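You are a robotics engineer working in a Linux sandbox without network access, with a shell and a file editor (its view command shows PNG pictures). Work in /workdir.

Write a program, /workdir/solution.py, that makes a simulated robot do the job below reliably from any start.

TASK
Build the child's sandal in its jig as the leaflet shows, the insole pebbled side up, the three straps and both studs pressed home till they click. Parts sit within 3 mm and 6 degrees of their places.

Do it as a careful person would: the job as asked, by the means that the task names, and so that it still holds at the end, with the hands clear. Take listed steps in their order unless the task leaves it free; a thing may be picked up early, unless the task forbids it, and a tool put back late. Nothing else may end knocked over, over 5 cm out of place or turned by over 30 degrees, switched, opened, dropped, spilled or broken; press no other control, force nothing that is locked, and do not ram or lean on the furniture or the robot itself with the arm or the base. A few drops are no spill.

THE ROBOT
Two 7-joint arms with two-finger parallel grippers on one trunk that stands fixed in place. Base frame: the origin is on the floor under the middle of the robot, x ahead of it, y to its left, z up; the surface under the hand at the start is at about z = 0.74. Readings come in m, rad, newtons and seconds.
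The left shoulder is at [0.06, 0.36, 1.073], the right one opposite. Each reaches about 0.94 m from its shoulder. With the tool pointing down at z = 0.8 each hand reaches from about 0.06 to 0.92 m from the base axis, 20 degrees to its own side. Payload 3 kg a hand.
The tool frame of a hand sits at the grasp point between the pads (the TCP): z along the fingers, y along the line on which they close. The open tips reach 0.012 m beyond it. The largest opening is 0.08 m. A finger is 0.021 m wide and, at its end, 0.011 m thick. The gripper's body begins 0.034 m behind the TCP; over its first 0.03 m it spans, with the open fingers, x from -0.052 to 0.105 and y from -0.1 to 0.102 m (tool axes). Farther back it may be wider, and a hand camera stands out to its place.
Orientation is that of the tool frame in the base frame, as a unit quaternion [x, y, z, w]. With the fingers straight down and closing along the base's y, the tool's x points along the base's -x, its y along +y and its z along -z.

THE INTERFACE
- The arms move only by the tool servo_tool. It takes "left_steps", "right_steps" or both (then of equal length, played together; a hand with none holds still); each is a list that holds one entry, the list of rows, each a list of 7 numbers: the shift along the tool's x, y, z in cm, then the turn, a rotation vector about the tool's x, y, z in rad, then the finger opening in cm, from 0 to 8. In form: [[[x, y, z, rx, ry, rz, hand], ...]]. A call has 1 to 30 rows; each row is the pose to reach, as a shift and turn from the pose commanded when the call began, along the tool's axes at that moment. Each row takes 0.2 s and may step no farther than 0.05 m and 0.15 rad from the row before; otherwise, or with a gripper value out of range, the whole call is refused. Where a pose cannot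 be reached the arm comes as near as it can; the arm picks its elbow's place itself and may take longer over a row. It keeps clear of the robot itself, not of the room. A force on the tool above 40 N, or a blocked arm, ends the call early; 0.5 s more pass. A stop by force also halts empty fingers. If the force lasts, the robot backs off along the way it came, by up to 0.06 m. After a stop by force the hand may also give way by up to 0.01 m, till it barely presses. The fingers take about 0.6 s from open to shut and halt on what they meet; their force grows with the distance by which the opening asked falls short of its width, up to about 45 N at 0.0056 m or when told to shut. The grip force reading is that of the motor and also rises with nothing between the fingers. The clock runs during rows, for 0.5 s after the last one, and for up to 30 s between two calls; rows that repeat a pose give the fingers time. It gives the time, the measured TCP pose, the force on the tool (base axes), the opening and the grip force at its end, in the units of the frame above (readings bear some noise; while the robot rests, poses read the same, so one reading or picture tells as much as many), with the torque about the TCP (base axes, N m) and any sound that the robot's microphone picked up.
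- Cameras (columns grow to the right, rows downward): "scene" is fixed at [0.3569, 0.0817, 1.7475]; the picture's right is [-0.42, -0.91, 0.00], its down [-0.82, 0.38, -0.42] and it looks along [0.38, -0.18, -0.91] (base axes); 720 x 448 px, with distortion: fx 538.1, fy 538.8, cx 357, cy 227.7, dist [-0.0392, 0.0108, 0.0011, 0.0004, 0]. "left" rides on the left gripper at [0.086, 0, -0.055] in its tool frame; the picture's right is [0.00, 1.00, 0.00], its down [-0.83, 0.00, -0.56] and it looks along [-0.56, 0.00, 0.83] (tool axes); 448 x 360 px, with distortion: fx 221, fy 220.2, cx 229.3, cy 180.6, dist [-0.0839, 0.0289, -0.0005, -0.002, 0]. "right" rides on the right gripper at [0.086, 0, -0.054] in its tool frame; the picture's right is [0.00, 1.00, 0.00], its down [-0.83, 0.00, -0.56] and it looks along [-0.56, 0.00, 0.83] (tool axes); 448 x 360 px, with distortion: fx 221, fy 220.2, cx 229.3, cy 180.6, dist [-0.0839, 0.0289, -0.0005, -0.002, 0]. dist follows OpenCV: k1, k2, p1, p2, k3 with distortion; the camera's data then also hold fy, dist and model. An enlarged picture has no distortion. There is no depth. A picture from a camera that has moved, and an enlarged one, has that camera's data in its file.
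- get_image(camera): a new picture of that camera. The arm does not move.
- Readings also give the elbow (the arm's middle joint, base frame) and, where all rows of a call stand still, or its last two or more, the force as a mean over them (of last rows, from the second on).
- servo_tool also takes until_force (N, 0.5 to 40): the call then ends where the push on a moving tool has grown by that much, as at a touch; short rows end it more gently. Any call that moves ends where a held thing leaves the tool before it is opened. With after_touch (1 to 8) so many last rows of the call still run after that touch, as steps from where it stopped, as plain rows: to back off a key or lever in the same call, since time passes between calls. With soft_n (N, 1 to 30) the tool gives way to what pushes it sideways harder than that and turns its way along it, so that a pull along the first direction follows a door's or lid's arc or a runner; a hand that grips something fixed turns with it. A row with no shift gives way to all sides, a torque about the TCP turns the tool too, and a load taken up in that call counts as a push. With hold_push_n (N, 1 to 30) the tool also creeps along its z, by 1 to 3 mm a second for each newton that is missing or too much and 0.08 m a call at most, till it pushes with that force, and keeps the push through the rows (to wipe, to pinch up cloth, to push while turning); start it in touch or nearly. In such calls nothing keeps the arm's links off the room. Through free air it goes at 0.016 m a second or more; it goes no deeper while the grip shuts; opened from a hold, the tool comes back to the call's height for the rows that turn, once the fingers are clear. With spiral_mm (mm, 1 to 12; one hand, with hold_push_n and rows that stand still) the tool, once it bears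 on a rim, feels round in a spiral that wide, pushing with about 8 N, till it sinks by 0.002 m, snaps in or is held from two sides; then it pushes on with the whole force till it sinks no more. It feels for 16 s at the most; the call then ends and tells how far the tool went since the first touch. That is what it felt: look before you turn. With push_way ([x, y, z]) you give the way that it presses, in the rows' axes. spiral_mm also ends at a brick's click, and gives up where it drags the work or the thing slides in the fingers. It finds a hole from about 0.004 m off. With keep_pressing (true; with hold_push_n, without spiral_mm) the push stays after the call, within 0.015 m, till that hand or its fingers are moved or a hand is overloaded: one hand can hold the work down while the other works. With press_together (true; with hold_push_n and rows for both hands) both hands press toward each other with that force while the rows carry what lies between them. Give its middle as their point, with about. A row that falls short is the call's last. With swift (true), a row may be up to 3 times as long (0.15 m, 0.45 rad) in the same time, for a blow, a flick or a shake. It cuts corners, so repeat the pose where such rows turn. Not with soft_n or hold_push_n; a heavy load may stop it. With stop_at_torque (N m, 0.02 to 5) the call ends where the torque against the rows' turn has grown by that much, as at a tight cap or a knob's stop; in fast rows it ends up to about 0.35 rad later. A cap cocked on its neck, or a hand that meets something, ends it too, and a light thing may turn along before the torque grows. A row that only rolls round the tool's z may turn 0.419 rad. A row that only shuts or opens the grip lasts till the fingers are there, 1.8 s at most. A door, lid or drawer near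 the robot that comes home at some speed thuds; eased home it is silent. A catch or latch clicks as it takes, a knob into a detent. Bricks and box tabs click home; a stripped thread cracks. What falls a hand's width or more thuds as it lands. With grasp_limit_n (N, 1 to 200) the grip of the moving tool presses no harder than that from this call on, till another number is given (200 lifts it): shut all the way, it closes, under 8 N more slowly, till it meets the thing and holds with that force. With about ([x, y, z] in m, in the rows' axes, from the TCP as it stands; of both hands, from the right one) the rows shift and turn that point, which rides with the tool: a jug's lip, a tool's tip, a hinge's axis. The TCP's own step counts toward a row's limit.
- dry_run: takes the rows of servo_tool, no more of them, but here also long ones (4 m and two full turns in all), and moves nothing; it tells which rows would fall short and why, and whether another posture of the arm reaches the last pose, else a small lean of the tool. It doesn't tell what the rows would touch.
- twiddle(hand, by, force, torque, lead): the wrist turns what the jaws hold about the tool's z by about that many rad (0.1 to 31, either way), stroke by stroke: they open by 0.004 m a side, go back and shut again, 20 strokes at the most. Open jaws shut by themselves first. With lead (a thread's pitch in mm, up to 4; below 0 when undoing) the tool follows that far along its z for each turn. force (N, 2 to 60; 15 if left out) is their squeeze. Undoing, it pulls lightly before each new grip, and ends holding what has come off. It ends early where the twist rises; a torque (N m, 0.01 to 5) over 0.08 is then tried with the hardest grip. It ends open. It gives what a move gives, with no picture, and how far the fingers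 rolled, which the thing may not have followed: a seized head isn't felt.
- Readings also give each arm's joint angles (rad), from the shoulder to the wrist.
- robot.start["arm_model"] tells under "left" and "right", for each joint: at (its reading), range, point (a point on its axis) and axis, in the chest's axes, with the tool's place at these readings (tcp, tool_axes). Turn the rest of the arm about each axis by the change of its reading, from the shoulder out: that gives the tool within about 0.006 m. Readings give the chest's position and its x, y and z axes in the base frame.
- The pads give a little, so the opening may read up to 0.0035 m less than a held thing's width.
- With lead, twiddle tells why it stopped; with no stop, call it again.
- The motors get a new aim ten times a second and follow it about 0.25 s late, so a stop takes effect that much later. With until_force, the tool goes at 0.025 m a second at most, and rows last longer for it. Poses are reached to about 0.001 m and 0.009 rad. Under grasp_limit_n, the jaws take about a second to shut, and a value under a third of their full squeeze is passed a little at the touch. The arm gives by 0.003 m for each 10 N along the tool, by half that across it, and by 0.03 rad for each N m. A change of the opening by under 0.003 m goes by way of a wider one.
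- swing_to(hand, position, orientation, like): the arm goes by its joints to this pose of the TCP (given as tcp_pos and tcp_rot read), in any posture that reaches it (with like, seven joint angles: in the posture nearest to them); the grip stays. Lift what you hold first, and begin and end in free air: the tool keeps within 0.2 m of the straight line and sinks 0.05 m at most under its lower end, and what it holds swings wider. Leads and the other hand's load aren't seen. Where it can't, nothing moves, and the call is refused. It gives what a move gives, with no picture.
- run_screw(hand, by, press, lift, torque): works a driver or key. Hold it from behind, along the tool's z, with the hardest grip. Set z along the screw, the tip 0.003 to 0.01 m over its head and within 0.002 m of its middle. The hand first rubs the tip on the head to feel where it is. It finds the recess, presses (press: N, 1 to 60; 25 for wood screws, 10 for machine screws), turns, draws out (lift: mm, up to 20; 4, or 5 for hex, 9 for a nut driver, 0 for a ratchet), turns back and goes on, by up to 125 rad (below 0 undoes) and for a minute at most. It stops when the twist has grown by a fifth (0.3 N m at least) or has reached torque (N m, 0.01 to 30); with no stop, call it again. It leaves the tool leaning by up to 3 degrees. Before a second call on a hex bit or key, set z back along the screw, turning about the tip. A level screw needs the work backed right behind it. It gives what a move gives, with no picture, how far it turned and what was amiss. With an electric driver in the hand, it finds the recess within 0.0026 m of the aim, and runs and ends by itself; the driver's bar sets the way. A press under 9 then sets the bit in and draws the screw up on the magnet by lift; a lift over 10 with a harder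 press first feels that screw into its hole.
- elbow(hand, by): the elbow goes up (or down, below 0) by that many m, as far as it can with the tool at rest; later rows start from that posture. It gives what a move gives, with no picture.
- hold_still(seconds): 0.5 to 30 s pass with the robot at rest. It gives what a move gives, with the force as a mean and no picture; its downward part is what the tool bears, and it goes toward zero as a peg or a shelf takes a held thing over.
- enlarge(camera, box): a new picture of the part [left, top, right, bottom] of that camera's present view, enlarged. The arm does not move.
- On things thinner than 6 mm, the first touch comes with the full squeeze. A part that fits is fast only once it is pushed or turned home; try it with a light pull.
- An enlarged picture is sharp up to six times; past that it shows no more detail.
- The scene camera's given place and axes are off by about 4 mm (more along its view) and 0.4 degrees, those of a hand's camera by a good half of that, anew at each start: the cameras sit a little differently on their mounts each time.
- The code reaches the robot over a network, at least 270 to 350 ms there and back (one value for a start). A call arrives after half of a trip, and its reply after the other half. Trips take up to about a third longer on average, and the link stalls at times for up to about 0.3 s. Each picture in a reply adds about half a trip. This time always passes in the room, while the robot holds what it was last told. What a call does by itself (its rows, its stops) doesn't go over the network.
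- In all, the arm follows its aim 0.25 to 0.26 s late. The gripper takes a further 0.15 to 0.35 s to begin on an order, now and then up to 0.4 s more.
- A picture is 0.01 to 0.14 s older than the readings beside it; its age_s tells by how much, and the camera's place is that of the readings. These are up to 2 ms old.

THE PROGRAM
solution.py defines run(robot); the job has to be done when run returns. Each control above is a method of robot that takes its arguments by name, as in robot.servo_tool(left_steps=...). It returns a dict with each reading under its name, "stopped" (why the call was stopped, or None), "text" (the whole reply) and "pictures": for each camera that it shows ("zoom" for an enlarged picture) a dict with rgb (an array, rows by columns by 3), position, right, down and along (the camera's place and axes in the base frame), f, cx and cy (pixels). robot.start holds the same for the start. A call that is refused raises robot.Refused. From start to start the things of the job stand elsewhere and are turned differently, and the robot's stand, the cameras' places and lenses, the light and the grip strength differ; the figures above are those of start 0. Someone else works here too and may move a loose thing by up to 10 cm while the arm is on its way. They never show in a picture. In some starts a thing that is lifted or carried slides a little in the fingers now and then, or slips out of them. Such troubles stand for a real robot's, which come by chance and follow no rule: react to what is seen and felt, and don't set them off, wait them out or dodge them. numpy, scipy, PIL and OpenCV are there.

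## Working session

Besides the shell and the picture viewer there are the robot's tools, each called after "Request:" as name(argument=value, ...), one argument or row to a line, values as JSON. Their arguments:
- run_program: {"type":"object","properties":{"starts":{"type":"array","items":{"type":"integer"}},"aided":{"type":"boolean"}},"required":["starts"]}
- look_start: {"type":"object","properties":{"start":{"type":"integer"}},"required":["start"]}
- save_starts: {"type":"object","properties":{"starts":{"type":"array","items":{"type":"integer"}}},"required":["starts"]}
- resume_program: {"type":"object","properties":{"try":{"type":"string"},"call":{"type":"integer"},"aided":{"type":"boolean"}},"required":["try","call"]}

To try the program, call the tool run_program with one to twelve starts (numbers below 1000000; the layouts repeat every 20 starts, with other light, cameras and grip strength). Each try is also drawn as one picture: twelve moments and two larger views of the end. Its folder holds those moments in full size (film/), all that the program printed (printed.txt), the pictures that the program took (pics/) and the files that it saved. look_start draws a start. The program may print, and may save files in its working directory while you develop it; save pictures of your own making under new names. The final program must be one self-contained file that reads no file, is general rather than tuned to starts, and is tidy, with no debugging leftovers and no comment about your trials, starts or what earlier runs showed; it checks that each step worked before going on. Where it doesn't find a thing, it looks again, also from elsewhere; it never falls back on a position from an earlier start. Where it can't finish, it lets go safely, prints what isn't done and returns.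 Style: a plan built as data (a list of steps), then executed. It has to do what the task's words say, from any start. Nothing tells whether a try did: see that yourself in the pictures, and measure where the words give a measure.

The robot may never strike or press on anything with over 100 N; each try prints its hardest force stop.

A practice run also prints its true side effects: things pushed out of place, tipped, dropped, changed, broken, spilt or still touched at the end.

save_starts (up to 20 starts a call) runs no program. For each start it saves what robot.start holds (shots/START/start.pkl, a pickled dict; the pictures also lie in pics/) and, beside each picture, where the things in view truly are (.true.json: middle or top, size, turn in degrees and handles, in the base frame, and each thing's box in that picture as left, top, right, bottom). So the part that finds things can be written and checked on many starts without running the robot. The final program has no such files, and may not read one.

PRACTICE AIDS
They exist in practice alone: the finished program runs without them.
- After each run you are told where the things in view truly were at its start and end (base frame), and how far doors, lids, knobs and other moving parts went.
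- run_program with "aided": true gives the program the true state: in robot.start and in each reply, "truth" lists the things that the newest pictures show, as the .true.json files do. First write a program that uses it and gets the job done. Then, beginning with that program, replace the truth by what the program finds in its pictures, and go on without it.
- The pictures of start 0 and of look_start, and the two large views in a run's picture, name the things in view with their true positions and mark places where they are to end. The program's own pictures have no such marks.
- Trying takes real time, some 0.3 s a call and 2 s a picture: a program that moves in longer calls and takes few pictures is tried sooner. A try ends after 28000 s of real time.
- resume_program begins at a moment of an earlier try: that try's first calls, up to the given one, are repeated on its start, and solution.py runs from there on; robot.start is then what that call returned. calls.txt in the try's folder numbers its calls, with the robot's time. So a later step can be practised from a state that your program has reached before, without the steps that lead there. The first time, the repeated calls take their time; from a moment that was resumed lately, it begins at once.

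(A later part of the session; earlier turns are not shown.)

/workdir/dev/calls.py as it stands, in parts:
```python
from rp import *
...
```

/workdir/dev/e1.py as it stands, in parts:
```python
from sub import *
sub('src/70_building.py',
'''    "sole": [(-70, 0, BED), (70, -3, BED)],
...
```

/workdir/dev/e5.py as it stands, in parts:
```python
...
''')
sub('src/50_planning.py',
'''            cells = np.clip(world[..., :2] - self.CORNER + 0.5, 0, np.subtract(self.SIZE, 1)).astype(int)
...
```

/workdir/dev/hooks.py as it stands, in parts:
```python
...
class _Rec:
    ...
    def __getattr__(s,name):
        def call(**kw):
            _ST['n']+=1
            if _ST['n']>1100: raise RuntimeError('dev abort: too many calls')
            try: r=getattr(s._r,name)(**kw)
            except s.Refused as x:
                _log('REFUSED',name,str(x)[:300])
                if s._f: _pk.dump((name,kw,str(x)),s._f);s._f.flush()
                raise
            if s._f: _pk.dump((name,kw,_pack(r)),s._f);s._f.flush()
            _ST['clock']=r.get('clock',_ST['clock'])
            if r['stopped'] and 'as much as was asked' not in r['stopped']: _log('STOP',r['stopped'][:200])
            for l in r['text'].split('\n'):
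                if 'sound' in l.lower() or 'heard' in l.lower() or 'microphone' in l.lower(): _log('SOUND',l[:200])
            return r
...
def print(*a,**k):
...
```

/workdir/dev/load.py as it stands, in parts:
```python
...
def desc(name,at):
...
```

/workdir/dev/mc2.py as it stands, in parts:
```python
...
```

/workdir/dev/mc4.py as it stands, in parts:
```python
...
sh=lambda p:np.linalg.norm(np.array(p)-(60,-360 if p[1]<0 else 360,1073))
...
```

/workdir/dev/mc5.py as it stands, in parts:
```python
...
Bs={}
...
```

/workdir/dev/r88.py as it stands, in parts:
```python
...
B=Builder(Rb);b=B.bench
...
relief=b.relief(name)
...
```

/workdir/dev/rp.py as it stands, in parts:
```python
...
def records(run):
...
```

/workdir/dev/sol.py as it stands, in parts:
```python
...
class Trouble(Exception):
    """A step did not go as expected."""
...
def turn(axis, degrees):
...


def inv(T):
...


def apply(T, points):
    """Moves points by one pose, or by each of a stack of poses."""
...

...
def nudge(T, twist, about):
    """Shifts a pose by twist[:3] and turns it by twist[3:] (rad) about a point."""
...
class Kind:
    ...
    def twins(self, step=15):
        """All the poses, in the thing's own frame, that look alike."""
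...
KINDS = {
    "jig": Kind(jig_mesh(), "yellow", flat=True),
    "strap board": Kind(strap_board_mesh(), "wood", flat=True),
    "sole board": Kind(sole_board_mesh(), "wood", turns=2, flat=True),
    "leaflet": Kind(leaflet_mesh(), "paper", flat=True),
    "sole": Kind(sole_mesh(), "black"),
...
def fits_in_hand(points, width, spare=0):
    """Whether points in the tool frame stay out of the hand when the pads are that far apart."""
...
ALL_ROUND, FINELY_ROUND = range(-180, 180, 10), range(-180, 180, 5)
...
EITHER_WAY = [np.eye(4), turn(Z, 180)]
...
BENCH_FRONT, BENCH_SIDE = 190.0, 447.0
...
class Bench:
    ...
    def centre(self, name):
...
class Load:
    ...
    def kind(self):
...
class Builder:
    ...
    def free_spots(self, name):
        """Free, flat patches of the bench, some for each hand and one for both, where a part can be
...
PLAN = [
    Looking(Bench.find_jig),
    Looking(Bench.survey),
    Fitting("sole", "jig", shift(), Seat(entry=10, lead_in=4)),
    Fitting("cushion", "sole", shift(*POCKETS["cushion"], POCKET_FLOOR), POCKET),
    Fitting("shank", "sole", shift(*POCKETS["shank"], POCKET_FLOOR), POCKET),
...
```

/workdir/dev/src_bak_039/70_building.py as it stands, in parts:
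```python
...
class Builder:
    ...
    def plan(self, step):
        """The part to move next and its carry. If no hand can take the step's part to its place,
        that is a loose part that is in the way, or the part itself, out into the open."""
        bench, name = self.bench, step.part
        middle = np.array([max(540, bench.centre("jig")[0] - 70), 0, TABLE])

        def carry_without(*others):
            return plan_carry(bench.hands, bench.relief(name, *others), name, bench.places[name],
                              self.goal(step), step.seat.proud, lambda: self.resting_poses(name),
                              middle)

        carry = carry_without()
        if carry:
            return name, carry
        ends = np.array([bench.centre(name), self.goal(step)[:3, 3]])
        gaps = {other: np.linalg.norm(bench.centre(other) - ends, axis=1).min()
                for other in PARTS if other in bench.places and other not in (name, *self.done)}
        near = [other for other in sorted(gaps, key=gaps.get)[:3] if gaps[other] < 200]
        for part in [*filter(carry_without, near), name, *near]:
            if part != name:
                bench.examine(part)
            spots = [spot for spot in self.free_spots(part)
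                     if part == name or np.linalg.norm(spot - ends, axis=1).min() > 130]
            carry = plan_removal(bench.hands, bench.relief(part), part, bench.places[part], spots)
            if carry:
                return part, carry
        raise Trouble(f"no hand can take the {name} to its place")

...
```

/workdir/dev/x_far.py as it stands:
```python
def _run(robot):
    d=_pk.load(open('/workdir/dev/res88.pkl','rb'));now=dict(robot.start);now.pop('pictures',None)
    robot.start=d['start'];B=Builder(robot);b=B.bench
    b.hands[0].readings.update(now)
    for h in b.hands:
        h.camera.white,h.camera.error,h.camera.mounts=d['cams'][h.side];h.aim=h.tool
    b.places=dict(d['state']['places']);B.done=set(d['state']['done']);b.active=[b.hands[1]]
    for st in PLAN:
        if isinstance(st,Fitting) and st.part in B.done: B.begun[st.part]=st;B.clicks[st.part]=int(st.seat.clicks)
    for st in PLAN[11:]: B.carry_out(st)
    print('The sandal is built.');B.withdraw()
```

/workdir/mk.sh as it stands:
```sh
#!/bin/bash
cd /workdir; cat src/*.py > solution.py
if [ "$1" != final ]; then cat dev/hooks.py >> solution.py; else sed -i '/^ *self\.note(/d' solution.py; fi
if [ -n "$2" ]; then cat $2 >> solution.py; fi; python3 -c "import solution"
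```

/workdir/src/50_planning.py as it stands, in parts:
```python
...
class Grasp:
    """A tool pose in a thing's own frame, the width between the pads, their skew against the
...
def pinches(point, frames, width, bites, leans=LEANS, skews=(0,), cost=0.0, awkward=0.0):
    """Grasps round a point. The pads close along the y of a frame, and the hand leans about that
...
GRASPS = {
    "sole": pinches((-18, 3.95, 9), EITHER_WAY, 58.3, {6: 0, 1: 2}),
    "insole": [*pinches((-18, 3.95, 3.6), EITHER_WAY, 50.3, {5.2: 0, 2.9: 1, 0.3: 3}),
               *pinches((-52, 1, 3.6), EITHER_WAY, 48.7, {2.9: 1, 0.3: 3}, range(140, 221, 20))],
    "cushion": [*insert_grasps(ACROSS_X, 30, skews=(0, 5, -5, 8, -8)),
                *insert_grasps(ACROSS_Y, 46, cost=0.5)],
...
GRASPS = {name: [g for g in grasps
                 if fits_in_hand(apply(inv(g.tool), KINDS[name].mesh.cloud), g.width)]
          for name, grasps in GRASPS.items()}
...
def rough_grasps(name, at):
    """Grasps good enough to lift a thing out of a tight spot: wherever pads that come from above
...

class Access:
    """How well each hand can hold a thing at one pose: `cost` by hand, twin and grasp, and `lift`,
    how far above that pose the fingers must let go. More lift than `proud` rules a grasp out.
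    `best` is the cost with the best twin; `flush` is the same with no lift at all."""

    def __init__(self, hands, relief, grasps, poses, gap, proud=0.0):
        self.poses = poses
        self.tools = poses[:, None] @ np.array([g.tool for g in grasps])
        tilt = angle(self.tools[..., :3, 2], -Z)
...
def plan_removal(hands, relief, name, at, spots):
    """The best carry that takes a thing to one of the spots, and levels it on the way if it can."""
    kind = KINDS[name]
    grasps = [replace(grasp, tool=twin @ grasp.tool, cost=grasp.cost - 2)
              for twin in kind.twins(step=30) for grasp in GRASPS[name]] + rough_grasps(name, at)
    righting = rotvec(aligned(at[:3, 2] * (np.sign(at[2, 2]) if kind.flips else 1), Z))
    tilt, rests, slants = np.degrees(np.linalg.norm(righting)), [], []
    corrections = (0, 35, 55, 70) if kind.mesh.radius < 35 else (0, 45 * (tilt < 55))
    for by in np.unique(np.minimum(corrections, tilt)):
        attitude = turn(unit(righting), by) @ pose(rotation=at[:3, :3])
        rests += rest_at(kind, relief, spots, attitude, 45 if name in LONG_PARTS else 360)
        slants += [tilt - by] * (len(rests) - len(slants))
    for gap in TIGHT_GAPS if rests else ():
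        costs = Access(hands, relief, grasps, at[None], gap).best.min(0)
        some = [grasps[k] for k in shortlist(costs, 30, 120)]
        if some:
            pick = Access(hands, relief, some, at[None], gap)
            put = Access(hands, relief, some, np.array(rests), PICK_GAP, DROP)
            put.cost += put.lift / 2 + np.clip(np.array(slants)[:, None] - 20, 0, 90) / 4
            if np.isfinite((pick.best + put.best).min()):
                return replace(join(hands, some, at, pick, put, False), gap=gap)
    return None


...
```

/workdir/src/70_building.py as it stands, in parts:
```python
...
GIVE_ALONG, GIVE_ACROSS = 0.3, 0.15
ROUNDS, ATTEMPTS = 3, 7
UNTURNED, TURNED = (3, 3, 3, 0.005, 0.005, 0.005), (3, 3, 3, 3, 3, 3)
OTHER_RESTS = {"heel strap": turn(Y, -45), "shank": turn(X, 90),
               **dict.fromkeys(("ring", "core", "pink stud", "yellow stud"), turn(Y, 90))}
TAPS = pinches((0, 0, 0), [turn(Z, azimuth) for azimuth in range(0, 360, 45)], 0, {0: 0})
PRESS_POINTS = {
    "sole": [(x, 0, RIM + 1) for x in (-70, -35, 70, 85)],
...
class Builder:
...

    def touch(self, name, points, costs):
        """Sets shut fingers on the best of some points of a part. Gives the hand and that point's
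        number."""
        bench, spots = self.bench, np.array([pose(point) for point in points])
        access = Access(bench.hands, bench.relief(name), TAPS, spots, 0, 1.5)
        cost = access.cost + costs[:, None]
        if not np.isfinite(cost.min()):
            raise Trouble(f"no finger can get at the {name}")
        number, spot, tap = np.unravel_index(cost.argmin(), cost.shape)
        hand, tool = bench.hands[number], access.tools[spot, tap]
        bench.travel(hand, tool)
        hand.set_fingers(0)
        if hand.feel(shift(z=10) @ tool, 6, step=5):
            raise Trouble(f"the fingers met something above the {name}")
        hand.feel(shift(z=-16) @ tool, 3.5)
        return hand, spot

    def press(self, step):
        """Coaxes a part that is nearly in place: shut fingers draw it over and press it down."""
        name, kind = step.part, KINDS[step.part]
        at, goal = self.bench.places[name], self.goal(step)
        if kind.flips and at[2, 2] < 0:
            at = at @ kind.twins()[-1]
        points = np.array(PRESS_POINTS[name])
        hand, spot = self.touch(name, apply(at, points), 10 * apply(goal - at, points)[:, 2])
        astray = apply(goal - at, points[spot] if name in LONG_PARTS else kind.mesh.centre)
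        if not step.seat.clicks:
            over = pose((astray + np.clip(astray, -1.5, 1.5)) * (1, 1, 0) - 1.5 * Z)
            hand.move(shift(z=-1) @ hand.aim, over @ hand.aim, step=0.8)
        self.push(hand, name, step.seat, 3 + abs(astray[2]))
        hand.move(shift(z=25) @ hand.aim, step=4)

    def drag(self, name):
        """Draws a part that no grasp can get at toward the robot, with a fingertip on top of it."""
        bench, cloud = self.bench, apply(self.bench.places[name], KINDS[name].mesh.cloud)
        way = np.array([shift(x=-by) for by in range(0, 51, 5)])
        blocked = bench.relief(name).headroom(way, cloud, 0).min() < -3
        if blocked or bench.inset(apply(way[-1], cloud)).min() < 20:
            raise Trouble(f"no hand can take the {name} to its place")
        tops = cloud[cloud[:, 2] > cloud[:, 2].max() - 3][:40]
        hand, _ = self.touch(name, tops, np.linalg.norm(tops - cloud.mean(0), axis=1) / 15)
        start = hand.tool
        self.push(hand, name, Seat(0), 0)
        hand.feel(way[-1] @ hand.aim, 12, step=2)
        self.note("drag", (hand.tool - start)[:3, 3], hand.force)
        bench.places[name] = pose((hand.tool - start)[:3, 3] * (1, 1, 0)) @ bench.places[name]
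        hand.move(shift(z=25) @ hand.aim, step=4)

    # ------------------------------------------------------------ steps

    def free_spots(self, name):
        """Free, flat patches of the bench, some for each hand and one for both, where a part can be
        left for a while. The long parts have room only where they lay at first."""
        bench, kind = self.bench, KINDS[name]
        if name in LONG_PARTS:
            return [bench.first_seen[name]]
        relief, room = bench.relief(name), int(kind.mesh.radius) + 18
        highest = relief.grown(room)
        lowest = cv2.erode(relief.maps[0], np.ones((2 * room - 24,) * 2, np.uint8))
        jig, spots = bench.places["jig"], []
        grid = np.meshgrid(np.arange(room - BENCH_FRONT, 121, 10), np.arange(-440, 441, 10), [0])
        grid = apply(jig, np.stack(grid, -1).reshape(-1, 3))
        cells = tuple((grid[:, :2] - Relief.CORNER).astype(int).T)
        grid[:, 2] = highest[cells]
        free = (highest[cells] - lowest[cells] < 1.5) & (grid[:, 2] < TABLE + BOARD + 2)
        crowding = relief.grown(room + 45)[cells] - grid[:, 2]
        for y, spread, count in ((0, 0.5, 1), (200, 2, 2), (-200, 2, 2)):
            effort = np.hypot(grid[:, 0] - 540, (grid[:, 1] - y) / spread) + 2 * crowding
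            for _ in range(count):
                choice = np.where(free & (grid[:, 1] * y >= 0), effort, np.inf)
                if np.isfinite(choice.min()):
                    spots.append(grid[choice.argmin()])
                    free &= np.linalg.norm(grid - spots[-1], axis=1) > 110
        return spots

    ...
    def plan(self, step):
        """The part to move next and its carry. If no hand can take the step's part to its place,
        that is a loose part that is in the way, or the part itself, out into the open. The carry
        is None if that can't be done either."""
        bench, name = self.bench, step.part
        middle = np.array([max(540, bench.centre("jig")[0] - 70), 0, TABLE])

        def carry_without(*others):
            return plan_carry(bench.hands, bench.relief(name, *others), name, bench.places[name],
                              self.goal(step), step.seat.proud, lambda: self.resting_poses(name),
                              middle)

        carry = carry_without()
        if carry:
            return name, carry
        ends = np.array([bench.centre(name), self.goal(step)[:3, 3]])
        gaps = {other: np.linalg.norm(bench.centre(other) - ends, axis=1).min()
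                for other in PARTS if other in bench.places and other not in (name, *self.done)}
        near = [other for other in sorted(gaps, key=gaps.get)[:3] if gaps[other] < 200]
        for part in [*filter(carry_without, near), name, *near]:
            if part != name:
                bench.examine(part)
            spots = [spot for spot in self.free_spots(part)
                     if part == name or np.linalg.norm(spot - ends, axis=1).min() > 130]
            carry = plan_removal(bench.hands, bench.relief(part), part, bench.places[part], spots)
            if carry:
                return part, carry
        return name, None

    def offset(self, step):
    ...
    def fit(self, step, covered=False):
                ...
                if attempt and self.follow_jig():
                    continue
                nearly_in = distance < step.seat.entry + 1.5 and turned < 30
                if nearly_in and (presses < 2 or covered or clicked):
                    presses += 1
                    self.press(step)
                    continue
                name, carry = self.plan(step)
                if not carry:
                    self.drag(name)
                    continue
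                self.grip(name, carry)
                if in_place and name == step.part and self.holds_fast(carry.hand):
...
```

```bash
cd /workdir; export OMP_NUM_THREADS=1 OPENBLAS_NUM_THREADS=1; python3 - <<'E'
new=open('src/70_building.py').read();old=open('dev/src_bak_039/70_building.py').read()
a,b='    def touch(self','    # ------------------------------------------------------------ steps'
s=new[:new.index(a)]+old[old.index('    def press(self'):old.index(b)]+new[new.index(b):]
s=s.replace('''TAPS = pinches((0, 0, 0), [turn(Z, azimuth) for azimuth in range(0, 360, 45)], 0, {0: 0})
''','')
s=s.replace('''        return name, None
''','''        raise Trouble(f"no hand can take the {name} to its place")
''')
s=s.replace('''open. The carry
        is None if that can't be done either."""''','''open."""''')
s=s.replace('''                if not carry:
                    self.drag(name)
                    continue
''','')
open('src/70_building.py','w').write(s)
p='src/50_planning.py';s=open(p).read()
s=s.replace('''class Access:''','''def slanting_grasps(at, grasps):
    """Pinches of a thin wall, swung out of square. The thing turns as the pads close on it."""
    return [replace(grasp, width=12, slack=5, cost=grasp.cost + 8, tool=inv(at) @ nudge(
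                at @ grasp.tool, np.r_[0, 0, 0, by * Z], apply(at @ grasp.tool, 6 * Z)))
            for grasp in grasps if grasp.width < 5 for by in (-0.35, 0.35)]


class Access:''')
s=s.replace('''for grasp in GRASPS[name]] + rough_grasps(name, at)
''','''for grasp in GRASPS[name]]
    grasps += slanting_grasps(at, grasps) + rough_grasps(name, at)
''')
open(p,'w').write(s)
E
diff src/70_building.py dev/src_bak_039/70_building.py | grep -c '^[<>]'; cd dev; python3 mc5.py; cat > r88e.py <<'E'
from r88 import *
S={st.part:st for st in PLAN if isinstance(st,Fitting)}
b.examine=lambda n:None
for dy in (0,.1,-.1):
    b.places[name]=nudge(at,np.r_[0,0,0,0,0,dy],b.centre(name))
    try:
        p,c=B.plan(S[name]);T=b.places[p]@c.grasp.tool;print(p,f'w{c.grasp.width} gap {c.gap} z{T[:3,2].round(2)} y{T[:3,1].round(2)} {T[:3,3]}',desc(name,c.goal))
    except Trouble as t: print(t)
E
python3 r88e.py
```

```text
31
8 heel strap 905 [ 955.  -309.9  751.4] yaw 144.8 tilt 45.2 => FAIL 2s
8 heel strap 883 [ 925.2 -263.2  751.4] yaw 161.8 tilt 45.2 => FAIL 1s
4 toe strap 947 [ 997.4 -312.7  762.9] yaw 79.0 tilt 0.0 => FAIL 3s
4 toe strap 915 [ 951.7 -240.8  762.9] yaw 56.4 tilt 0.0 => FAIL 2s
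16 pink stud 945 [ 951.3 -257.2  746. ] yaw 16.4 tilt 0.0 => yellow stud w22 gap 4.0 z[ 0.2 -0.2 -1. ] y[0.7 0.7 0. ] [ 860.7 -302.8  755.2] 14s
5 toe strap 890 [ 914.9 -161.8  762.2] yaw 81.0 tilt 0.0 => instep strap w24.0 gap 4.0 z[ 0.2  0.  -1. ] y[-0.1  1.  -0. ] [ 851.9 -234.2  797.8] 5s
3 instep strap 903 [ 941.7 -272.8  770.1] yaw 47.7 tilt 0.7 => FAIL 2s
1 yellow stud 940 [ 952.4 -330.3  746.2] yaw -22.8 tilt 0.0 => FAIL 7s
17 toe strap 948 [ 997.1 -282.6  762.8] yaw -76.8 tilt 0.6 => instep strap w24.0 gap 4.0 z[ 0.  0. -1.] y[-0.2  1.  -0. ] [729.2 -93.1 804.8] 9s
15 heel strap 903 [ 941.3 -284.8  751.5] yaw -40.7 tilt 45.5 => heel strap w12 gap 4.0 z[ 0.5 -0.2 -0.8] y[-0.4 -0.9  0. ] [ 924.3 -312.5  771.1] 1s
[754.95   2.62 740.  ] [ 953.95 -314.07  752.09]
no hand can take the heel strap to its place
no hand can take the heel strap to its place
heel strap w12 gap 4.0 z[ 0.81 -0.11 -0.58] y[-0.14 -0.99  0.01] [ 927.98 -337.18  770.52] [543.1 385.2 751.7] yaw -118.2 tilt 45.6
```

```bash
cd /workdir/dev; export OMP_NUM_THREADS=1 OPENBLAS_NUM_THREADS=1; cat > mc7.py <<'E'
from mc5 import *
import r88,collections
C=[(Bs[lay].bench,dict(places),name) for lay,name,places,done in F if 'strap' in name and min(sh(p) for p in apply(places[name],KINDS[name].mesh.cloud))<930]+[(r88.b,dict(r88.b.places),'heel strap')]
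for b,places,name in C:
    b.places=places;at=places[name];rel=b.relief(name);kind=KINDS[name];print(name,desc(name,at))
    if name=='heel strap': base={(z,bite):[g for y in (31,-31) for g in pinches((0,y,z),EITHER_WAY,3.8,{bite:0},ALL_ROUND)] for z in (24,12) for bite in (9,3)}
    else: base={'std':[replace(g,tool=t@g.tool) for t in kind.twins() for g in GRASPS[name]]}
    for key,gs in base.items():
        gs=[g for g in gs if fits_in_hand(apply(inv(g.tool),kind.mesh.cloud),g.width)];out=[]
        for by in (0,15,-15,25,-25,35,-35):
            w=lambda g:np.ceil(g.width/np.cos(np.radians(by))+18*np.tan(np.radians(abs(by))))
            g2=[replace(g,width=w(g),tool=inv(at)@nudge(at@g.tool,np.r_[0,0,0,np.radians(by)*Z],apply(at@g.tool,6*Z))) for g in gs]
            A=Access(b.hands,rel,g2,at[None],4.0);out.append(f'{by}:{np.isfinite(A.cost).sum()}')
        print('   ',key,*out)
E
python3 mc7.py
```

```text
[754.95   2.62 740.  ] [ 953.95 -314.07  752.09]
heel strap [ 955.  -309.9  751.4] yaw 144.8 tilt 45.2
    (24, 9) 0:0 15:0 -15:0 25:0 -25:0 35:2 -35:0
    (24, 3) 0:0 15:0 -15:0 25:0 -25:0 35:3 -35:0
    (12, 9) 0:0 15:0 -15:0 25:0 -25:0 35:2 -35:0
    (12, 3) 0:0 15:0 -15:0 25:0 -25:0 35:5 -35:0
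heel strap [ 925.2 -263.2  751.4] yaw 161.8 tilt 45.2
    (24, 9) 0:0 15:0 -15:0 25:0 -25:0 35:0 -35:0
    (24, 3) 0:0 15:0 -15:0 25:0 -25:0 35:0 -35:0
    (12, 9) 0:0 15:0 -15:0 25:0 -25:0 35:0 -35:0
    (12, 3) 0:0 15:0 -15:0 25:0 -25:0 35:0 -35:0
toe strap [ 951.7 -240.8  762.9] yaw 56.4 tilt 0.0
    std 0:0 15:0 -15:0 25:0 -25:0 35:0 -35:0
toe strap [ 914.9 -161.8  762.2] yaw 81.0 tilt 0.0
    std 0:0 15:0 -15:0 25:0 -25:0 35:0 -35:0
instep strap [ 941.7 -272.8  770.1] yaw 47.7 tilt 0.7
    std 0:0 15:0 -15:0 25:0 -25:0 35:15 -35:0
heel strap [ 941.3 -284.8  751.5] yaw -40.7 tilt 45.5
    (24, 9) 0:0 15:3 -15:0 25:2 -25:0 35:3 -35:0
    (24, 3) 0:0 15:4 -15:0 25:5 -25:0 35:3 -35:0
    (12, 9) 0:0 15:0 -15:0 25:0 -25:0 35:0 -35:0
    (12, 3) 0:0 15:2 -15:0 25:2 -25:0 35:1 -35:0
heel strap [ 953.9 -314.1  752.1] yaw 157.5 tilt 45.6
    (24, 9) 0:0 15:4 -15:0 25:2 -25:0 35:2 -35:0
    (24, 3) 0:0 15:4 -15:0 25:2 -25:0 35:2 -35:0
    (12, 9) 0:0 15:4 -15:0 25:2 -25:0 35:2 -35:0
    (12, 3) 0:0 15:4 -15:0 25:2 -25:0 35:2 -35:0
```

```bash
cd /workdir; export OMP_NUM_THREADS=1 OPENBLAS_NUM_THREADS=1; python3 - <<'E'
p='src/50_planning.py';s=open(p).read()
old=s[s.index('def slanting_grasps'):s.index('class Access')]
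new='''def slanting_grasps(at, grasps):
    """Pinches of a thin wall, swung out of square. The thing turns as the pads close on it."""
    slanting = []
    for grasp, (by, width) in itertools.product(grasps, ((15, 9), (-15, 9), (33, 16), (-33, 16))):
        if grasp.width < 5:
            tool = at @ grasp.tool
            tool = inv(at) @ nudge(tool, np.r_[0, 0, 0, np.radians(by) * Z], apply(tool, 6 * Z))
            slanting.append(Grasp(tool, width, cost=grasp.cost + width, slack=width - 4))
    return slanting


'''
open(p,'w').write(s.replace(old,new))
E
cd dev; cat >> r88e.py <<'E'
b.places[name]=at
print(np.round(B.free_spots(name)))
E
python3 r88e.py; python3 mc5.py
```

```text
[754.95   2.62 740.  ] [ 953.95 -314.07  752.09]
no hand can take the heel strap to its place
heel strap w16 gap 4.0 z[ 0.78  0.23 -0.58] y[ 0.29 -0.96  0.01] [ 933.28 -342.96  770.52] [543.1 385.2 751.7] yaw -151.7 tilt 45.6
no hand can take the heel strap to its place
[[543. 385. 740.]
 [653. 395. 740.]]
8 heel strap 905 [ 955.  -309.9  751.4] yaw 144.8 tilt 45.2 => heel strap w16 gap 4.0 z[ 0.4 -0.  -0.9] y[-0. -1.  0.] [ 917.7 -323.3  757.4] 1s
8 heel strap 883 [ 925.2 -263.2  751.4] yaw 161.8 tilt 45.2 => FAIL 1s
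4 toe strap 947 [ 997.4 -312.7  762.9] yaw 79.0 tilt 0.0 => FAIL 3s
4 toe strap 915 [ 951.7 -240.8  762.9] yaw 56.4 tilt 0.0 => FAIL 2s
16 pink stud 945 [ 951.3 -257.2  746. ] yaw 16.4 tilt 0.0 => yellow stud w22 gap 4.0 z[ 0.2 -0.2 -1. ] y[0.7 0.7 0. ] [ 860.7 -302.8  755.2] 15s
5 toe strap 890 [ 914.9 -161.8  762.2] yaw 81.0 tilt 0.0 => instep strap w24.0 gap 4.0 z[ 0.2  0.  -1. ] y[-0.1  1.  -0. ] [ 851.9 -234.2  797.8] 6s
3 instep strap 903 [ 941.7 -272.8  770.1] yaw 47.7 tilt 0.7 => FAIL 2s
1 yellow stud 940 [ 952.4 -330.3  746.2] yaw -22.8 tilt 0.0 => FAIL 6s
17 toe strap 948 [ 997.1 -282.6  762.8] yaw -76.8 tilt 0.6 => instep strap w24.0 gap 4.0 z[ 0.  0. -1.] y[-0.2  1.  -0. ] [729.2 -93.1 804.8] 9s
15 heel strap 903 [ 941.3 -284.8  751.5] yaw -40.7 tilt 45.5 => heel strap w9 gap 4.0 z[ 0.5 -0.3 -0.8] y[-0.4 -0.9  0. ] [ 924.4 -312.2  771.1] 1s
```

```bash
cd /workdir; export OMP_NUM_THREADS=1 OPENBLAS_NUM_THREADS=1; sed -i 's/np.arange(room - BENCH_FRONT, 121, 10)/np.arange(room - BENCH_FRONT, 261, 10)/' src/70_building.py; cd dev; cat t3.py; python3 r88e.py; python3 mc5.py
```

```text
from load import *
def world(s):
    T=truth(s);W={}
    for n,k in KINDS.items():
        t=T.get(NAMES.get(n,'sandal leaflet' if n=='leaflet' else n))
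        if not t: continue
        m=k.mesh;c=(m.points.min(0)+m.points.max(0))/2
        R=turn(Z,t['yaw']+90)@(turn(Y,-t['tilt']) if n=='heel strap' else np.eye(4))
        W[n]=pose(1000*np.array(t['centre']))@R@pose(-c)
        if not t['tilt'] and n not in('heel strap',):
            z=apply(W[n],m.points)[:,2].min();sup=min((740,748,756,758),key=lambda v:abs(v-z));W[n]=shift(z=sup-z)@W[n]
    return W
def builder(s):
    d=pickle.load(open(f'/workdir/shots/{s}/start.pkl','rb'));B=Builder(types.SimpleNamespace(start=d));B.bench.places=world(s);B.bench.examine=lambda n:None;B.bench.first_seen={n:B.bench.centre(n) for n in LONG_PARTS}
    return B
SETTLE=[]
def do(B,st):
    out=[];b=B.bench
    for _ in range(5):
        t=time.time()
        try: n,c=B.plan(st)
        except Trouble: out.append('!!FAIL');break
        g=c.grasp;low=apply(g.tool,finger_points(g.width,0))[:,2].min()
        out.append(f"{'' if n==st.part else n+':'}{c.hand.side[0]}w{g.width:.0f} {angle((b.places[n]@g.tool)[:3,2],-Z):.0f}/{angle((c.goal@g.tool)[:3,2],-Z):.0f} z{low:.0f}"+('' if c.final else f' STAGE t{angle(c.goal[:3,2],Z):.0f} g{c.gap} s{g.slack}')+(f' {time.time()-t:.0f}s' if time.time()-t>4 else ''))
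        if c.onward:
            o=c.onward;out[-1]=out[-1].replace('STAGE','PASS')+f" at{apply(c.goal,KINDS[n].mesh.centre).round()} -> w{o.grasp.width:.0f} {angle((c.goal@o.grasp.tool)[:3,2],-Z):.0f}/{angle((o.goal@o.grasp.tool)[:3,2],-Z):.0f}";c=o
        b.places[n]=c.goal
        if not c.final and SETTLE: b.places[n]=SETTLE[0](n,c.goal,b.relief(n),np.random.default_rng(0))
        if c.final: break
    else: out.append('!!FAIL loop')
    b.places[st.part]=B.goal(st);B.done.add(st.part)
    return st.part[:5]+' '+','.join(out)
if __name__=='__main__':
  print({n:len(g) for n,g in GRASPS.items()})
  for s in map(int,sys.argv[1:]):
    B=builder(s);r=[do(B,st) for st in PLAN if isinstance(st,Fitting)]
    print(s,' | '.join(x for x in r if s==2 or ' 0/0' not in x or ',' in x),flush=True)
[754.95   2.62 740.  ] [ 953.95 -314.07  752.09]
heel strap w9 gap 4.0 z[ 0.56 -0.08 -0.82] y[-0.12 -0.99  0.01] [ 918.33 -333.98  757.63] [ 812.9 -324.9  751.7] yaw -157.5 tilt 45.6
heel strap w9 gap 4.0 z[ 0.56 -0.02 -0.82] y[-0.02 -1.    0.01] [ 920.5  -337.43  757.63] [ 812.9 -324.9  751.7] yaw -151.7 tilt 45.6
heel strap w16 gap 4.0 z[ 0.41  0.03 -0.91] y[-0.09  1.   -0.01] [ 918.76 -332.03  758.38] [ 812.9 -324.9  751.7] yaw -163.2 tilt 45.6
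[[ 813. -325.  740.]
 [ 543.  385.  740.]
 [ 653.  395.  740.]
 [ 713. -475.  740.]
 [ 823. -435.  740.]]
8 heel strap 905 [ 955.  -309.9  751.4] yaw 144.8 tilt 45.2 => heel strap w16 gap 4.0 z[ 0.4 -0.  -0.9] y[ 0.  1. -0.] [ 917.7 -323.3  757.4] 1s
8 heel strap 883 [ 925.2 -263.2  751.4] yaw 161.8 tilt 45.2 => FAIL 1s
4 toe strap 947 [ 997.4 -312.7  762.9] yaw 79.0 tilt 0.0 => FAIL 3s
4 toe strap 915 [ 951.7 -240.8  762.9] yaw 56.4 tilt 0.0 => FAIL 2s
16 pink stud 945 [ 951.3 -257.2  746. ] yaw 16.4 tilt 0.0 => yellow stud w22 gap 4.0 z[ 0.2 -0.2 -1. ] y[0.7 0.7 0. ] [ 860.7 -302.8  755.2] 14s
5 toe strap 890 [ 914.9 -161.8  762.2] yaw 81.0 tilt 0.0 => instep strap w24.0 gap 4.0 z[ 0.2  0.  -1. ] y[-0.1  1.  -0. ] [ 851.9 -234.2  797.8] 6s
3 instep strap 903 [ 941.7 -272.8  770.1] yaw 47.7 tilt 0.7 => FAIL 2s
1 yellow stud 940 [ 952.4 -330.3  746.2] yaw -22.8 tilt 0.0 => FAIL 7s
17 toe strap 948 [ 997.1 -282.6  762.8] yaw -76.8 tilt 0.6 => instep strap w24.0 gap 4.0 z[ 0.  0. -1.] y[-0.2  1.  -0. ] [729.2 -93.1 804.8] 9s
15 heel strap 903 [ 941.3 -284.8  751.5] yaw -40.7 tilt 45.5 => heel strap w9 gap 4.0 z[ 0.5 -0.3 -0.8] y[-0.4 -0.9  0. ] [ 924.4 -312.2  771.1] 1s
```

```bash
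cd /workdir; export OMP_NUM_THREADS=1 OPENBLAS_NUM_THREADS=1; python3 - <<'E'
p='src/70_building.py';s=open(p).read()
old='''        grid = np.meshgrid(np.arange(room - BENCH_FRONT, 261, 10), np.arange(-440, 441, 10), [0])
'''
new='''        ahead = np.arange(room - BENCH_FRONT, EASY_REACH - jig[0, 3], 10)
        grid = np.meshgrid(ahead, np.arange(-440, 441, 10), [0])
'''
assert old in s
s=s.replace(old,new).replace("ROUNDS, ATTEMPTS = 3, 7\n","ROUNDS, ATTEMPTS = 3, 7\nEASY_REACH = 830.0\n")
open(p,'w').write(s)
E
cd dev; python3 -c "import load"; (python3 t3.py 0 1 2 3 4 5 6 7 8 9 > n0.txt 2>&1 &); sleep 3; time python3 t3.py 10 11 12 13 14 15 16 17 18 19 > n1.txt 2>&1; sleep 45; cat n0.txt n1.txt | cut -c1-420
```

```text
{'sole': 26, 'insole': 65, 'cushion': 342, 'shank': 136, 'ring': 59, 'core': 59, 'toe strap': 369, 'instep strap': 365, 'heel strap': 304, 'pink stud': 289, 'yellow stud': 289}
0 cushi rw46 20/20 z2 | toe s lw21 21/21 z14 | inste rw24 12/12 z26 | heel  rw66 35/10 z14 | pink  rw19 35/35 z1 9s | yello rw22 10/10 z1
1 sole lw58 10/10 z2 | heel  rw66 35/10 z14 | yello rw22 15/15 z1
2 sole lw58 0/0 z3 | cushi rw30 0/0 z-2 | shank rw56 0/0 z-2 | ring rw31 0/0 z-2 | core rw17 0/0 z1 | insol lw50 0/0 z-2 | toe s lw21 0/0 z18 | inste rw24 0/0 z34 | heel  lw66 0/0 z15 | pink  rw19 0/0 z1 | yello rw22 0/0 z1
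3 shank rw16 10/10 z-0 | inste rw24 30/30 z33 | heel  rw66 25/20 z14
4 toe s rw21 30/30 z17 | heel  lw66 1/0 z15
5 toe s rw21 50/50 z21 | inste rw24 10/10 z33 | heel  lw66 18/20 z14 | yello lw22 10/10 z1
6 heel  rw66 35/10 z14 | yello lw22 15/15 z1
7 cushi rw30 11/11 z-1 | shank rw16 10/10 z-0 | heel  rw66 25/20 z14 | yello rw22 15/15 z1
8 heel  rw4 5/5 z15 STAGE t45 g4.0 s0.0,rw66 25/20 z14
9 shank rw16 10/10 z-0 | toe s rw21 6/6 z15 | heel  rw4 12/20 z14
{'sole': 26, 'insole': 65, 'cushion': 342, 'shank': 136, 'ring': 59, 'core': 59, 'toe strap': 369, 'instep strap': 365, 'heel strap': 304, 'pink stud': 289, 'yellow stud': 289}
10 cushi rw30 10/10 z-0 | toe s rw21 16/16 z10 | inste rw24 10/10 z33 | heel  lw66 12/20 z14 | pink  rw19 10/10 z1 | yello lw22 15/15 z1
11 cushi rw30 20/20 z-1 | toe s rw21 20/20 z17 | inste rw24 10/10 z33 | heel  lw66 42/10 z14 | pink  rw19 15/15 z1
12 heel  rw66 35/10 z14 | yello rw22 10/10 z1
13 toe s rw21 20/20 z17 | heel  rw66 25/20 z14
14 heel  lw66 23/20 z14
15 toe s rw21 10/10 z17 | heel  rw66 25/20 z14 | yello rw22 5/5 z2
16 cushi rw30 20/20 z-1 | inste rw24 10/10 z33 | heel  lw66 25/20 z14 | pink  rw19 25/25 z1 | yello rw22 15/15 z1
17 sole lw58 10/10 z7 | cushi rw30 10/10 z-0 | toe s rw21 50/50 z18 | pink  rw19 10/10 z1 | yello rw22 15/15 z1
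18 sole lw58 10/10 z2 | cushi rw30 20/20 z-1 | insol lw50 10/10 z-0 | toe s rw21 21/21 z14 | inste rw24 10/10 z33 | heel  rw4 20/10 z14 | pink  rw19 15/15 z1 | yello rw22 15/15 z1
19 heel  rw66 1/10 z14 | pink  lw19 15/15 z1 | yello rw22 5/5 z3
real	0m43.457s
user	0m41.580s
sys	0m1.493s
```

```bash
cd /workdir; export OMP_NUM_THREADS=1 OPENBLAS_NUM_THREADS=1; sed -i "s/if _ST\['n'\]>1100/if _ST['n']>_ST.get('max',1100)/" dev/hooks.py; sed -i "s/    d=_pk.load(open/    _ST['max']=260;d=_pk.load(open/" dev/x_far.py; ./mk.sh dev dev/x_far.py; cd dev; cp mc0.txt mc0_old.txt; cp mc1.txt mc1_old.txt; (nohup sh -c "python3 mc2.py 0 bad2 > mc0.txt 2>&1; python3 mc2.py 1 bad2 > mc1.txt 2>&1" >/dev/null 2>&1 &)
```

```text
(no output)
```

Request:
resume_program(
  try="041_start88",
  call=529,
  aided=true,
)

```text
start 88: the program ran to its end; ended at 1477 s after 230 calls; force stops 0; side effects: none; picture: runs/044_start88/film.png
truly, at the start (base frame, m): sandal jig middle [0.565, -0.035, 0.751], turned -90.0 degrees; sandal sole middle [0.565, 0.124, 0.769], turned -90.0 degrees; heel ring middle [0.46, -0.345, 0.76], turned -90.0 degrees; heel core middle [0.45, -0.285, 0.76], turned -90.0 degrees; shank middle [0.54, -0.345, 0.76], turned -90.0 degrees; ball cushion middle [0.617, -0.34, 0.76], turned -90.0 degrees; sandal insole middle [0.565, 0.249, 0.762], turned -90.0 degrees; toe strap middle [0.535, -0.434, 0.766], turned 77.0 degrees; instep strap middle [0.593, -0.276, 0.782], turned -3.0 degrees; heel strap middle [0.877, -0.306, 0.752], turned 55.0 degrees; pink stud middle [0.635, -0.399, 0.746], turned -171.0 degrees; yellow stud middle [0.473, -0.418, 0.746], turned -104.0 degrees; strap board middle [0.565, -0.255, 0.766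], turned -90.0 degrees; yellow duster middle [0.551, -0.624, 0.754]; sole board middle [0.565, 0.185, 0.749], turned -90.0 degrees; green buffing cloth middle [0.715, -0.632, 0.762]
truly, at the end (base frame, m): sandal jig middle [0.565, -0.035, 0.751], turned -90.0 degrees; sandal sole middle [0.565, -0.036, 0.763], turned -90.0 degrees; sandal insole middle [0.566, -0.036, 0.772], turned -90.0 degrees; toe strap middle [0.619, -0.036, 0.788], turned 90.0 degrees; instep strap middle [0.579, -0.033, 0.796], turned -90.0 degrees; pink stud middle [0.635, -0.399, 0.746], turned -171.0 degrees; yellow stud middle [0.473, -0.418, 0.746], turned -104.0 degrees; strap board middle [0.565, -0.255, 0.766], turned -90.0 degrees; yellow duster middle [0.551, -0.624, 0.754]; yellow-banded insole pair middle [0.444, 0.57, 0.749], turned -177.0 degrees; green-banded insole pair middle [0.538, 0.57, 0.749], turned 178.0 degrees; green buffing cloth middle [0.715, -0.632, 0.762]; orange-banded insole pair middle [0.632, 0.57, 0.749], turned -178.0 degrees; sample box right inner wall middle [0.539, 0.753, 0.741], turned to 0.0 degrees (shut 90.0, open 0.0); sample box right wall top middle [0.539, 0.792, 0.741], turned to 0.0 degrees (shut 90.0, open 0.0); sample label middle [0.733, 0.555, 0.815], turned -90.0 degrees
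truly, parts that move: sample box right inner wall turns from 90 (shut) to 0 (open) degrees: 0 at the start, 0 to 0 on the way, 0 at the end; sample box right wall top turns from 90 (shut) to 0 (open) degrees: 0 at the start, 0 to 0 on the way, 0 at the end; sample box right front ear turns from 90 (shut) to 0 (open) degrees: -0 at the start, -0 to -0 on the way, -0 at the end
heel strap: the right hand was stopped (stopped (right hand): the held thing left the tool; the commanded pose is now the measured one); looking again.
heel strap: the heel strap is nowhere in sight; looking again.
Starting the step over, because the heel strap is nowhere in sight.
heel strap: the heel strap is nowhere in sight; looking again.
Starting the step over, because the heel strap is nowhere in sight.
heel strap: the heel strap is nowhere in sight; looking again.
```

```bash
cd /workdir; grep -v "push\|mouth" runs/044_start88/dev.txt | cut -c1-170 | head -50
```

```text
[4 996s] measure heel strap True (953.8,-313.5,751.9) y163.4 t45.6 [0.85, 0.81] 2.47
[4 996s] plan heel strap right stage (812.9,-324.9,751.7) y-151.6 t45.6 gap4.0 slack5 w9 tilt 34/34 1.39
[12 1017s] picked heel strap 3.70
[15 1020s] REFUSED swing_to it found no way there; nothing moved
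[16 1023s] SOUND heard: thud
[17 1024s] STOP stopped (right hand): the held thing left the tool; the commanded pose is now the measured one
[17 1024s] PRINT heel strap: the right hand was stopped (stopped (right hand): the held thing left the tool; the commanded pose is now the measured one); looking again.
[22 1032s] measure pink stud True (634.8,-399.0,747.5) y-33.3 t0.0 [0.77, 0.79] 0.97
[26 1040s] measure yellow stud True (472.8,-417.9,747.2) y26.1 t0.8 [0.82, 0.83] 0.85
[30 1050s] measure heel strap False (955.5,-313.6,751.5) y163.3 t45.5 [-1, -1] 2.54
[38 1068s] measure heel strap False (955.5,-313.6,751.5) y163.3 t45.5 [-1, -1] 2.09
[44 1081s] sight heel strap [('(852.1,-211.5,799.9) y63.1 t30.0', 0.52), ('(852.5,-197.8,769.4) y70.4 t0.0', 0.37), ('(917.2,-153.7,769.3) y175.0 t0.0', 0.0)] 2.18
[52 1096s] measure heel strap False (852.1,-211.5,799.9) y63.1 t30.0 [-1, 0.04] 2.58
[59 1112s] measure heel strap False (852.5,-197.8,769.4) y70.4 t0.0 [-1, -1] 2.26
[65 1123s] sight heel strap [('(744.4,100.9,789.0) y-112.1 t75.6', 0.0)] 1.23
[69 1134s] sight heel strap [] 0.37
[73 1141s] sight heel strap [('(930.3,-127.8,769.3) y-60.0 t0.0', 0.0), ('(970.6,0.6,803.3) y-130.0 t0.0', 0.0), ('(942.9,-165.7,767.2) y78.4 t60.0', 0.0)] 2.46
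[77 1150s] sight heel strap [] 1.20
[81 1159s] sight heel strap [('(825.6,-221.2,797.7) y94.7 t75.7', 0.52), ('(822.8,-202.6,771.1) y37.2 t0.0', 0.22)] 1.11
[87 1170s] measure heel strap False (825.6,-221.2,797.7) y94.7 t75.7 [0.01, -1] 1.95
[95 1182s] measure heel strap False (822.8,-202.6,771.1) y37.2 t0.0 [-1, 0.01] 2.19
[100 1197s] sight heel strap [] 0.34
[104 1205s] sight heel strap [('(822.1,-206.3,811.1) y-34.4 t0.0', 0.05), ('(870.4,-158.9,769.4) y-170.0 t90.0', 0.0)] 1.67
[109 1218s] sight heel strap [('(850.7,90.7,786.3) y65.0 t0.0', 0.0), ('(850.7,90.7,816.0) y39.5 t45.0', 0.0)] 1.56
[113 1225s] sight heel strap [] 0.32
[113 1225s] PRINT heel strap: the heel strap is nowhere in sight; looking again.
[118 1237s] measure pink stud True (635.4,-398.7,747.4) y-45.9 t0.6 [0.78, 0.81] 0.53
[122 1246s] measure yellow stud True (473.0,-418.0,747.5) y24.5 t0.5 [0.82, 0.87] 0.53
[122 1246s] PRINT Starting the step over, because the heel strap is nowhere in sight.
[126 1254s] sight heel strap [('(807.4,63.0,804.7) y-82.3 t0.0', 0.1), ('(841.7,2.3,813.1) y64.0 t45.0', 0.0)] 1.68
[130 1263s] sight heel strap [] 0.32
[134 1270s] sight heel strap [('(864.5,-193.1,788.9) y100.1 t54.9', 0.22), ('(922.0,-36.1,777.3) y40.0 t0.0', 0.0), ('(909.4,-48.7,789.0) y20.5 t45.0', 0.0)] 2.37
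[140 1286s] measure heel strap False (864.5,-193.1,788.9) y100.1 t54.9 [-1, -1] 1.50
[146 1298s] sight heel strap [] 0.32
[150 1306s] sight heel strap [] 0.31
[154 1314s] sight heel strap [('(747.0,59.7,769.5) y-78.1 t0.0', 0.0)] 1.17
[158 1322s] sight heel strap [('(877.0,-149.5,769.3) y-100.0 t0.0', 0.0), ('(881.2,-153.7,758.8) y75.0 t60.0', 0.0)] 1.02
[163 1334s] sight heel strap [] 0.33
[167 1345s] sight heel strap [] 0.32
[167 1345s] PRINT heel strap: the heel strap is nowhere in sight; looking again.
[172 1356s] measure pink stud True (635.3,-398.7,747.2) y-29.6 t0.7 [0.81, 0.87] 0.56
[176 1366s] measure yellow stud True (473.2,-418.1,747.3) y26.3 t0.7 [0.78, 0.81] 0.53
[176 1366s] PRINT Starting the step over, because the heel strap is nowhere in sight.
[180 1373s] sight heel strap [] 0.32
[184 1379s] sight heel strap [] 0.31
[188 1386s] sight heel strap [('(896.8,-147.0,769.3) y-45.0 t0.0', 0.0), ('(867.3,-168.1,773.7) y149.1 t75.0', 0.0)] 0.99
[192 1394s] sight heel strap [('(763.0,29.5,801.6) y-72.7 t0.0', 0.02)] 1.07
[196 1402s] sight heel strap [('(859.9,-210.7,785.2) y88.7 t76.3', 0.6), ('(817.2,-229.8,772.0) y85.8 t0.0', 0.15)] 1.11
[202 1414s] measure heel strap False (859.9,-210.7,785.2) y88.7 t76.3 [0.03, -1] 2.02
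[206 1424s] sight heel strap [] 0.31
```

```bash
cd /workdir/dev; python3 calls.py 044_start88 9 19 | cut -c1-330; python3 - <<'E'
from rp import *
R=records('044_start88')
for k in range(12,19):
    n,a,r=R[k]
    if not isinstance(r,str): print(k,r.get('right_tcp_pos'),r.get('right_tcp_rot'),r.get('right_joint angles'),r.get('right_opening'),r.get('right_ft_force'),r['stopped'])
    if n=='swing_to': print('   like',np.round(a['like'],2))
E
cat mc0.txt mc1.txt | grep -c FAIL; cat mc0_old.txt mc1_old.txt | grep -c FAIL; wc -l mc0.txt mc1.txt; ls ../runs/044_start88/film
```

```text
9 enlarge [100, 110, 297, 268]
10 1013 r 15 [-40.1  -0.6  58.5  -0.   -0.   -0.   17. ] -> [ 919.7 -336.8  769.1] [ 0.  -0.3 -0.4] 17.4 until_force=8 
11 1016 r 8 [-6.8 -0.   9.9 -0.  -0.  -0.  17. ] -> [ 920.1 -336.8  757.8] [-0.1 -0.4  0.3] 17.4 until_force=5 
12 1017 r 2 [ 0.  0.  0.  0. -0. -0.  0.] -> [ 920.  -336.9  758. ] [-1.1 -0.1 -0.3] 3.7 grasp_limit_n=40 
13 1019 r 4 [  8.5   0.1 -12.4   0.   -0.   -0.    0. ] -> [ 921.1 -336.7  771.9] [-0.2 -0.6 -0.3] 3.7 
14 1020 r 4 [ 46.7   0.6 -68.2   0.   -0.   -0.    0. ] -> [ 920.8 -337.4  853.1] [-0.4 -0.4 -0.5] 3.7 
15 swing_to REFUSED it found no way there; nothing moved
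16 1023 r 6 [  77.3    1.  -112.9    0.    -0.    -0.     0. ] -> [ 921.6 -336.8  991.8] [-0.2  0.1 -0.2] 0.0 
17 swing_to {'hand': 'right', 'position': [0.56, -0.2, 1.0868525080622553], 'orientation': [0.0, 1.0, 0.0, 6.123233995736766e-17], 'like': [0.30939268899303374, 0.09804467977593243, -8.618273223759983e-05, 2.286043046739465, 2.6832217194231313e-05, 0.7575823835665045, 0.3096578504935952]}
18 swing_to {'hand': 'right', 'position': [0.6486917383994576, -0.40670771357522423, 0.8477807596222581], 'orientation': [0.9659258262890682, -0.2588190451025207, -5.914589856893348e-17, -1.584809575715882e-17], 'like': [-0.07962583846177171, 0.4554405199189912, -5.0515942840886914e-05, 2.0697125403001633, 7.246884152350603e-05,
19 1029 r 2 [ 0. -0.  0.  0.  0.  0. 80.] -> [ 648.7 -406.4  847.6] [ 0.4  0.  -0.8] 79.9 
12 [0.92, -0.3369, 0.758] [0.955, -0.007, 0.296, 0.007] [0.0, 1.33, 0.033, 0.951, -0.19, 0.262, -2.96] 0.0037 [-1.1, -0.1, -0.3] None
13 [0.9211, -0.3367, 0.7719] [0.955, -0.008, 0.296, 0.008] [0.0, 1.295, 0.035, 0.981, -0.194, 0.269, -2.957] 0.0037 [-0.2, -0.6, -0.3] None
14 [0.9208, -0.3374, 0.8531] [0.955, -0.008, 0.296, 0.008] [-0.019, 1.093, 0.059, 1.14, -0.216, 0.316, -2.95] 0.0037 [-0.4, -0.4, -0.5] None
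   like [-0.03  0.86  0.01  1.57  1.03  0.48  1.46]
16 [0.9216, -0.3368, 0.9918] [0.955, -0.008, 0.296, 0.008] [-0.031, 0.864, 0.087, 1.185, -0.183, 0.501, -2.988] 0.0 [-0.2, 0.1, -0.2] None
17 [0.9217, -0.3369, 0.9918] [0.955, -0.008, 0.297, 0.008] [-0.031, 0.864, 0.087, 1.185, -0.185, 0.497, -2.986] 0.0 [0.4, -0.3, 0.3] stopped (right hand): the held thing left the tool; the commanded pose is now the measured one
   like [ 0.31  0.1  -0.    2.29  0.    0.76  0.31]
18 [0.6484, -0.4068, 0.8477] [0.966, -0.257, 0.001, -0.001] [-0.127, 0.456, 0.047, 2.072, -0.035, 0.613, -2.676] 0.0 [0.1, -0.8, -0.4] None
   like [-0.08  0.46 -0.    2.07  0.    0.62 -2.7 ]
6
16
  47 mc0.txt
  19 mc1.txt
  66 total
00_987s.png
01_1040s.png
02_1040s.png
03_1096s.png
04_1155s.png
05_1218s.png
06_1218s.png
07_1282s.png
08_1353s.png
09_1427s.png
10_1427s.png
11_1477s.png
```

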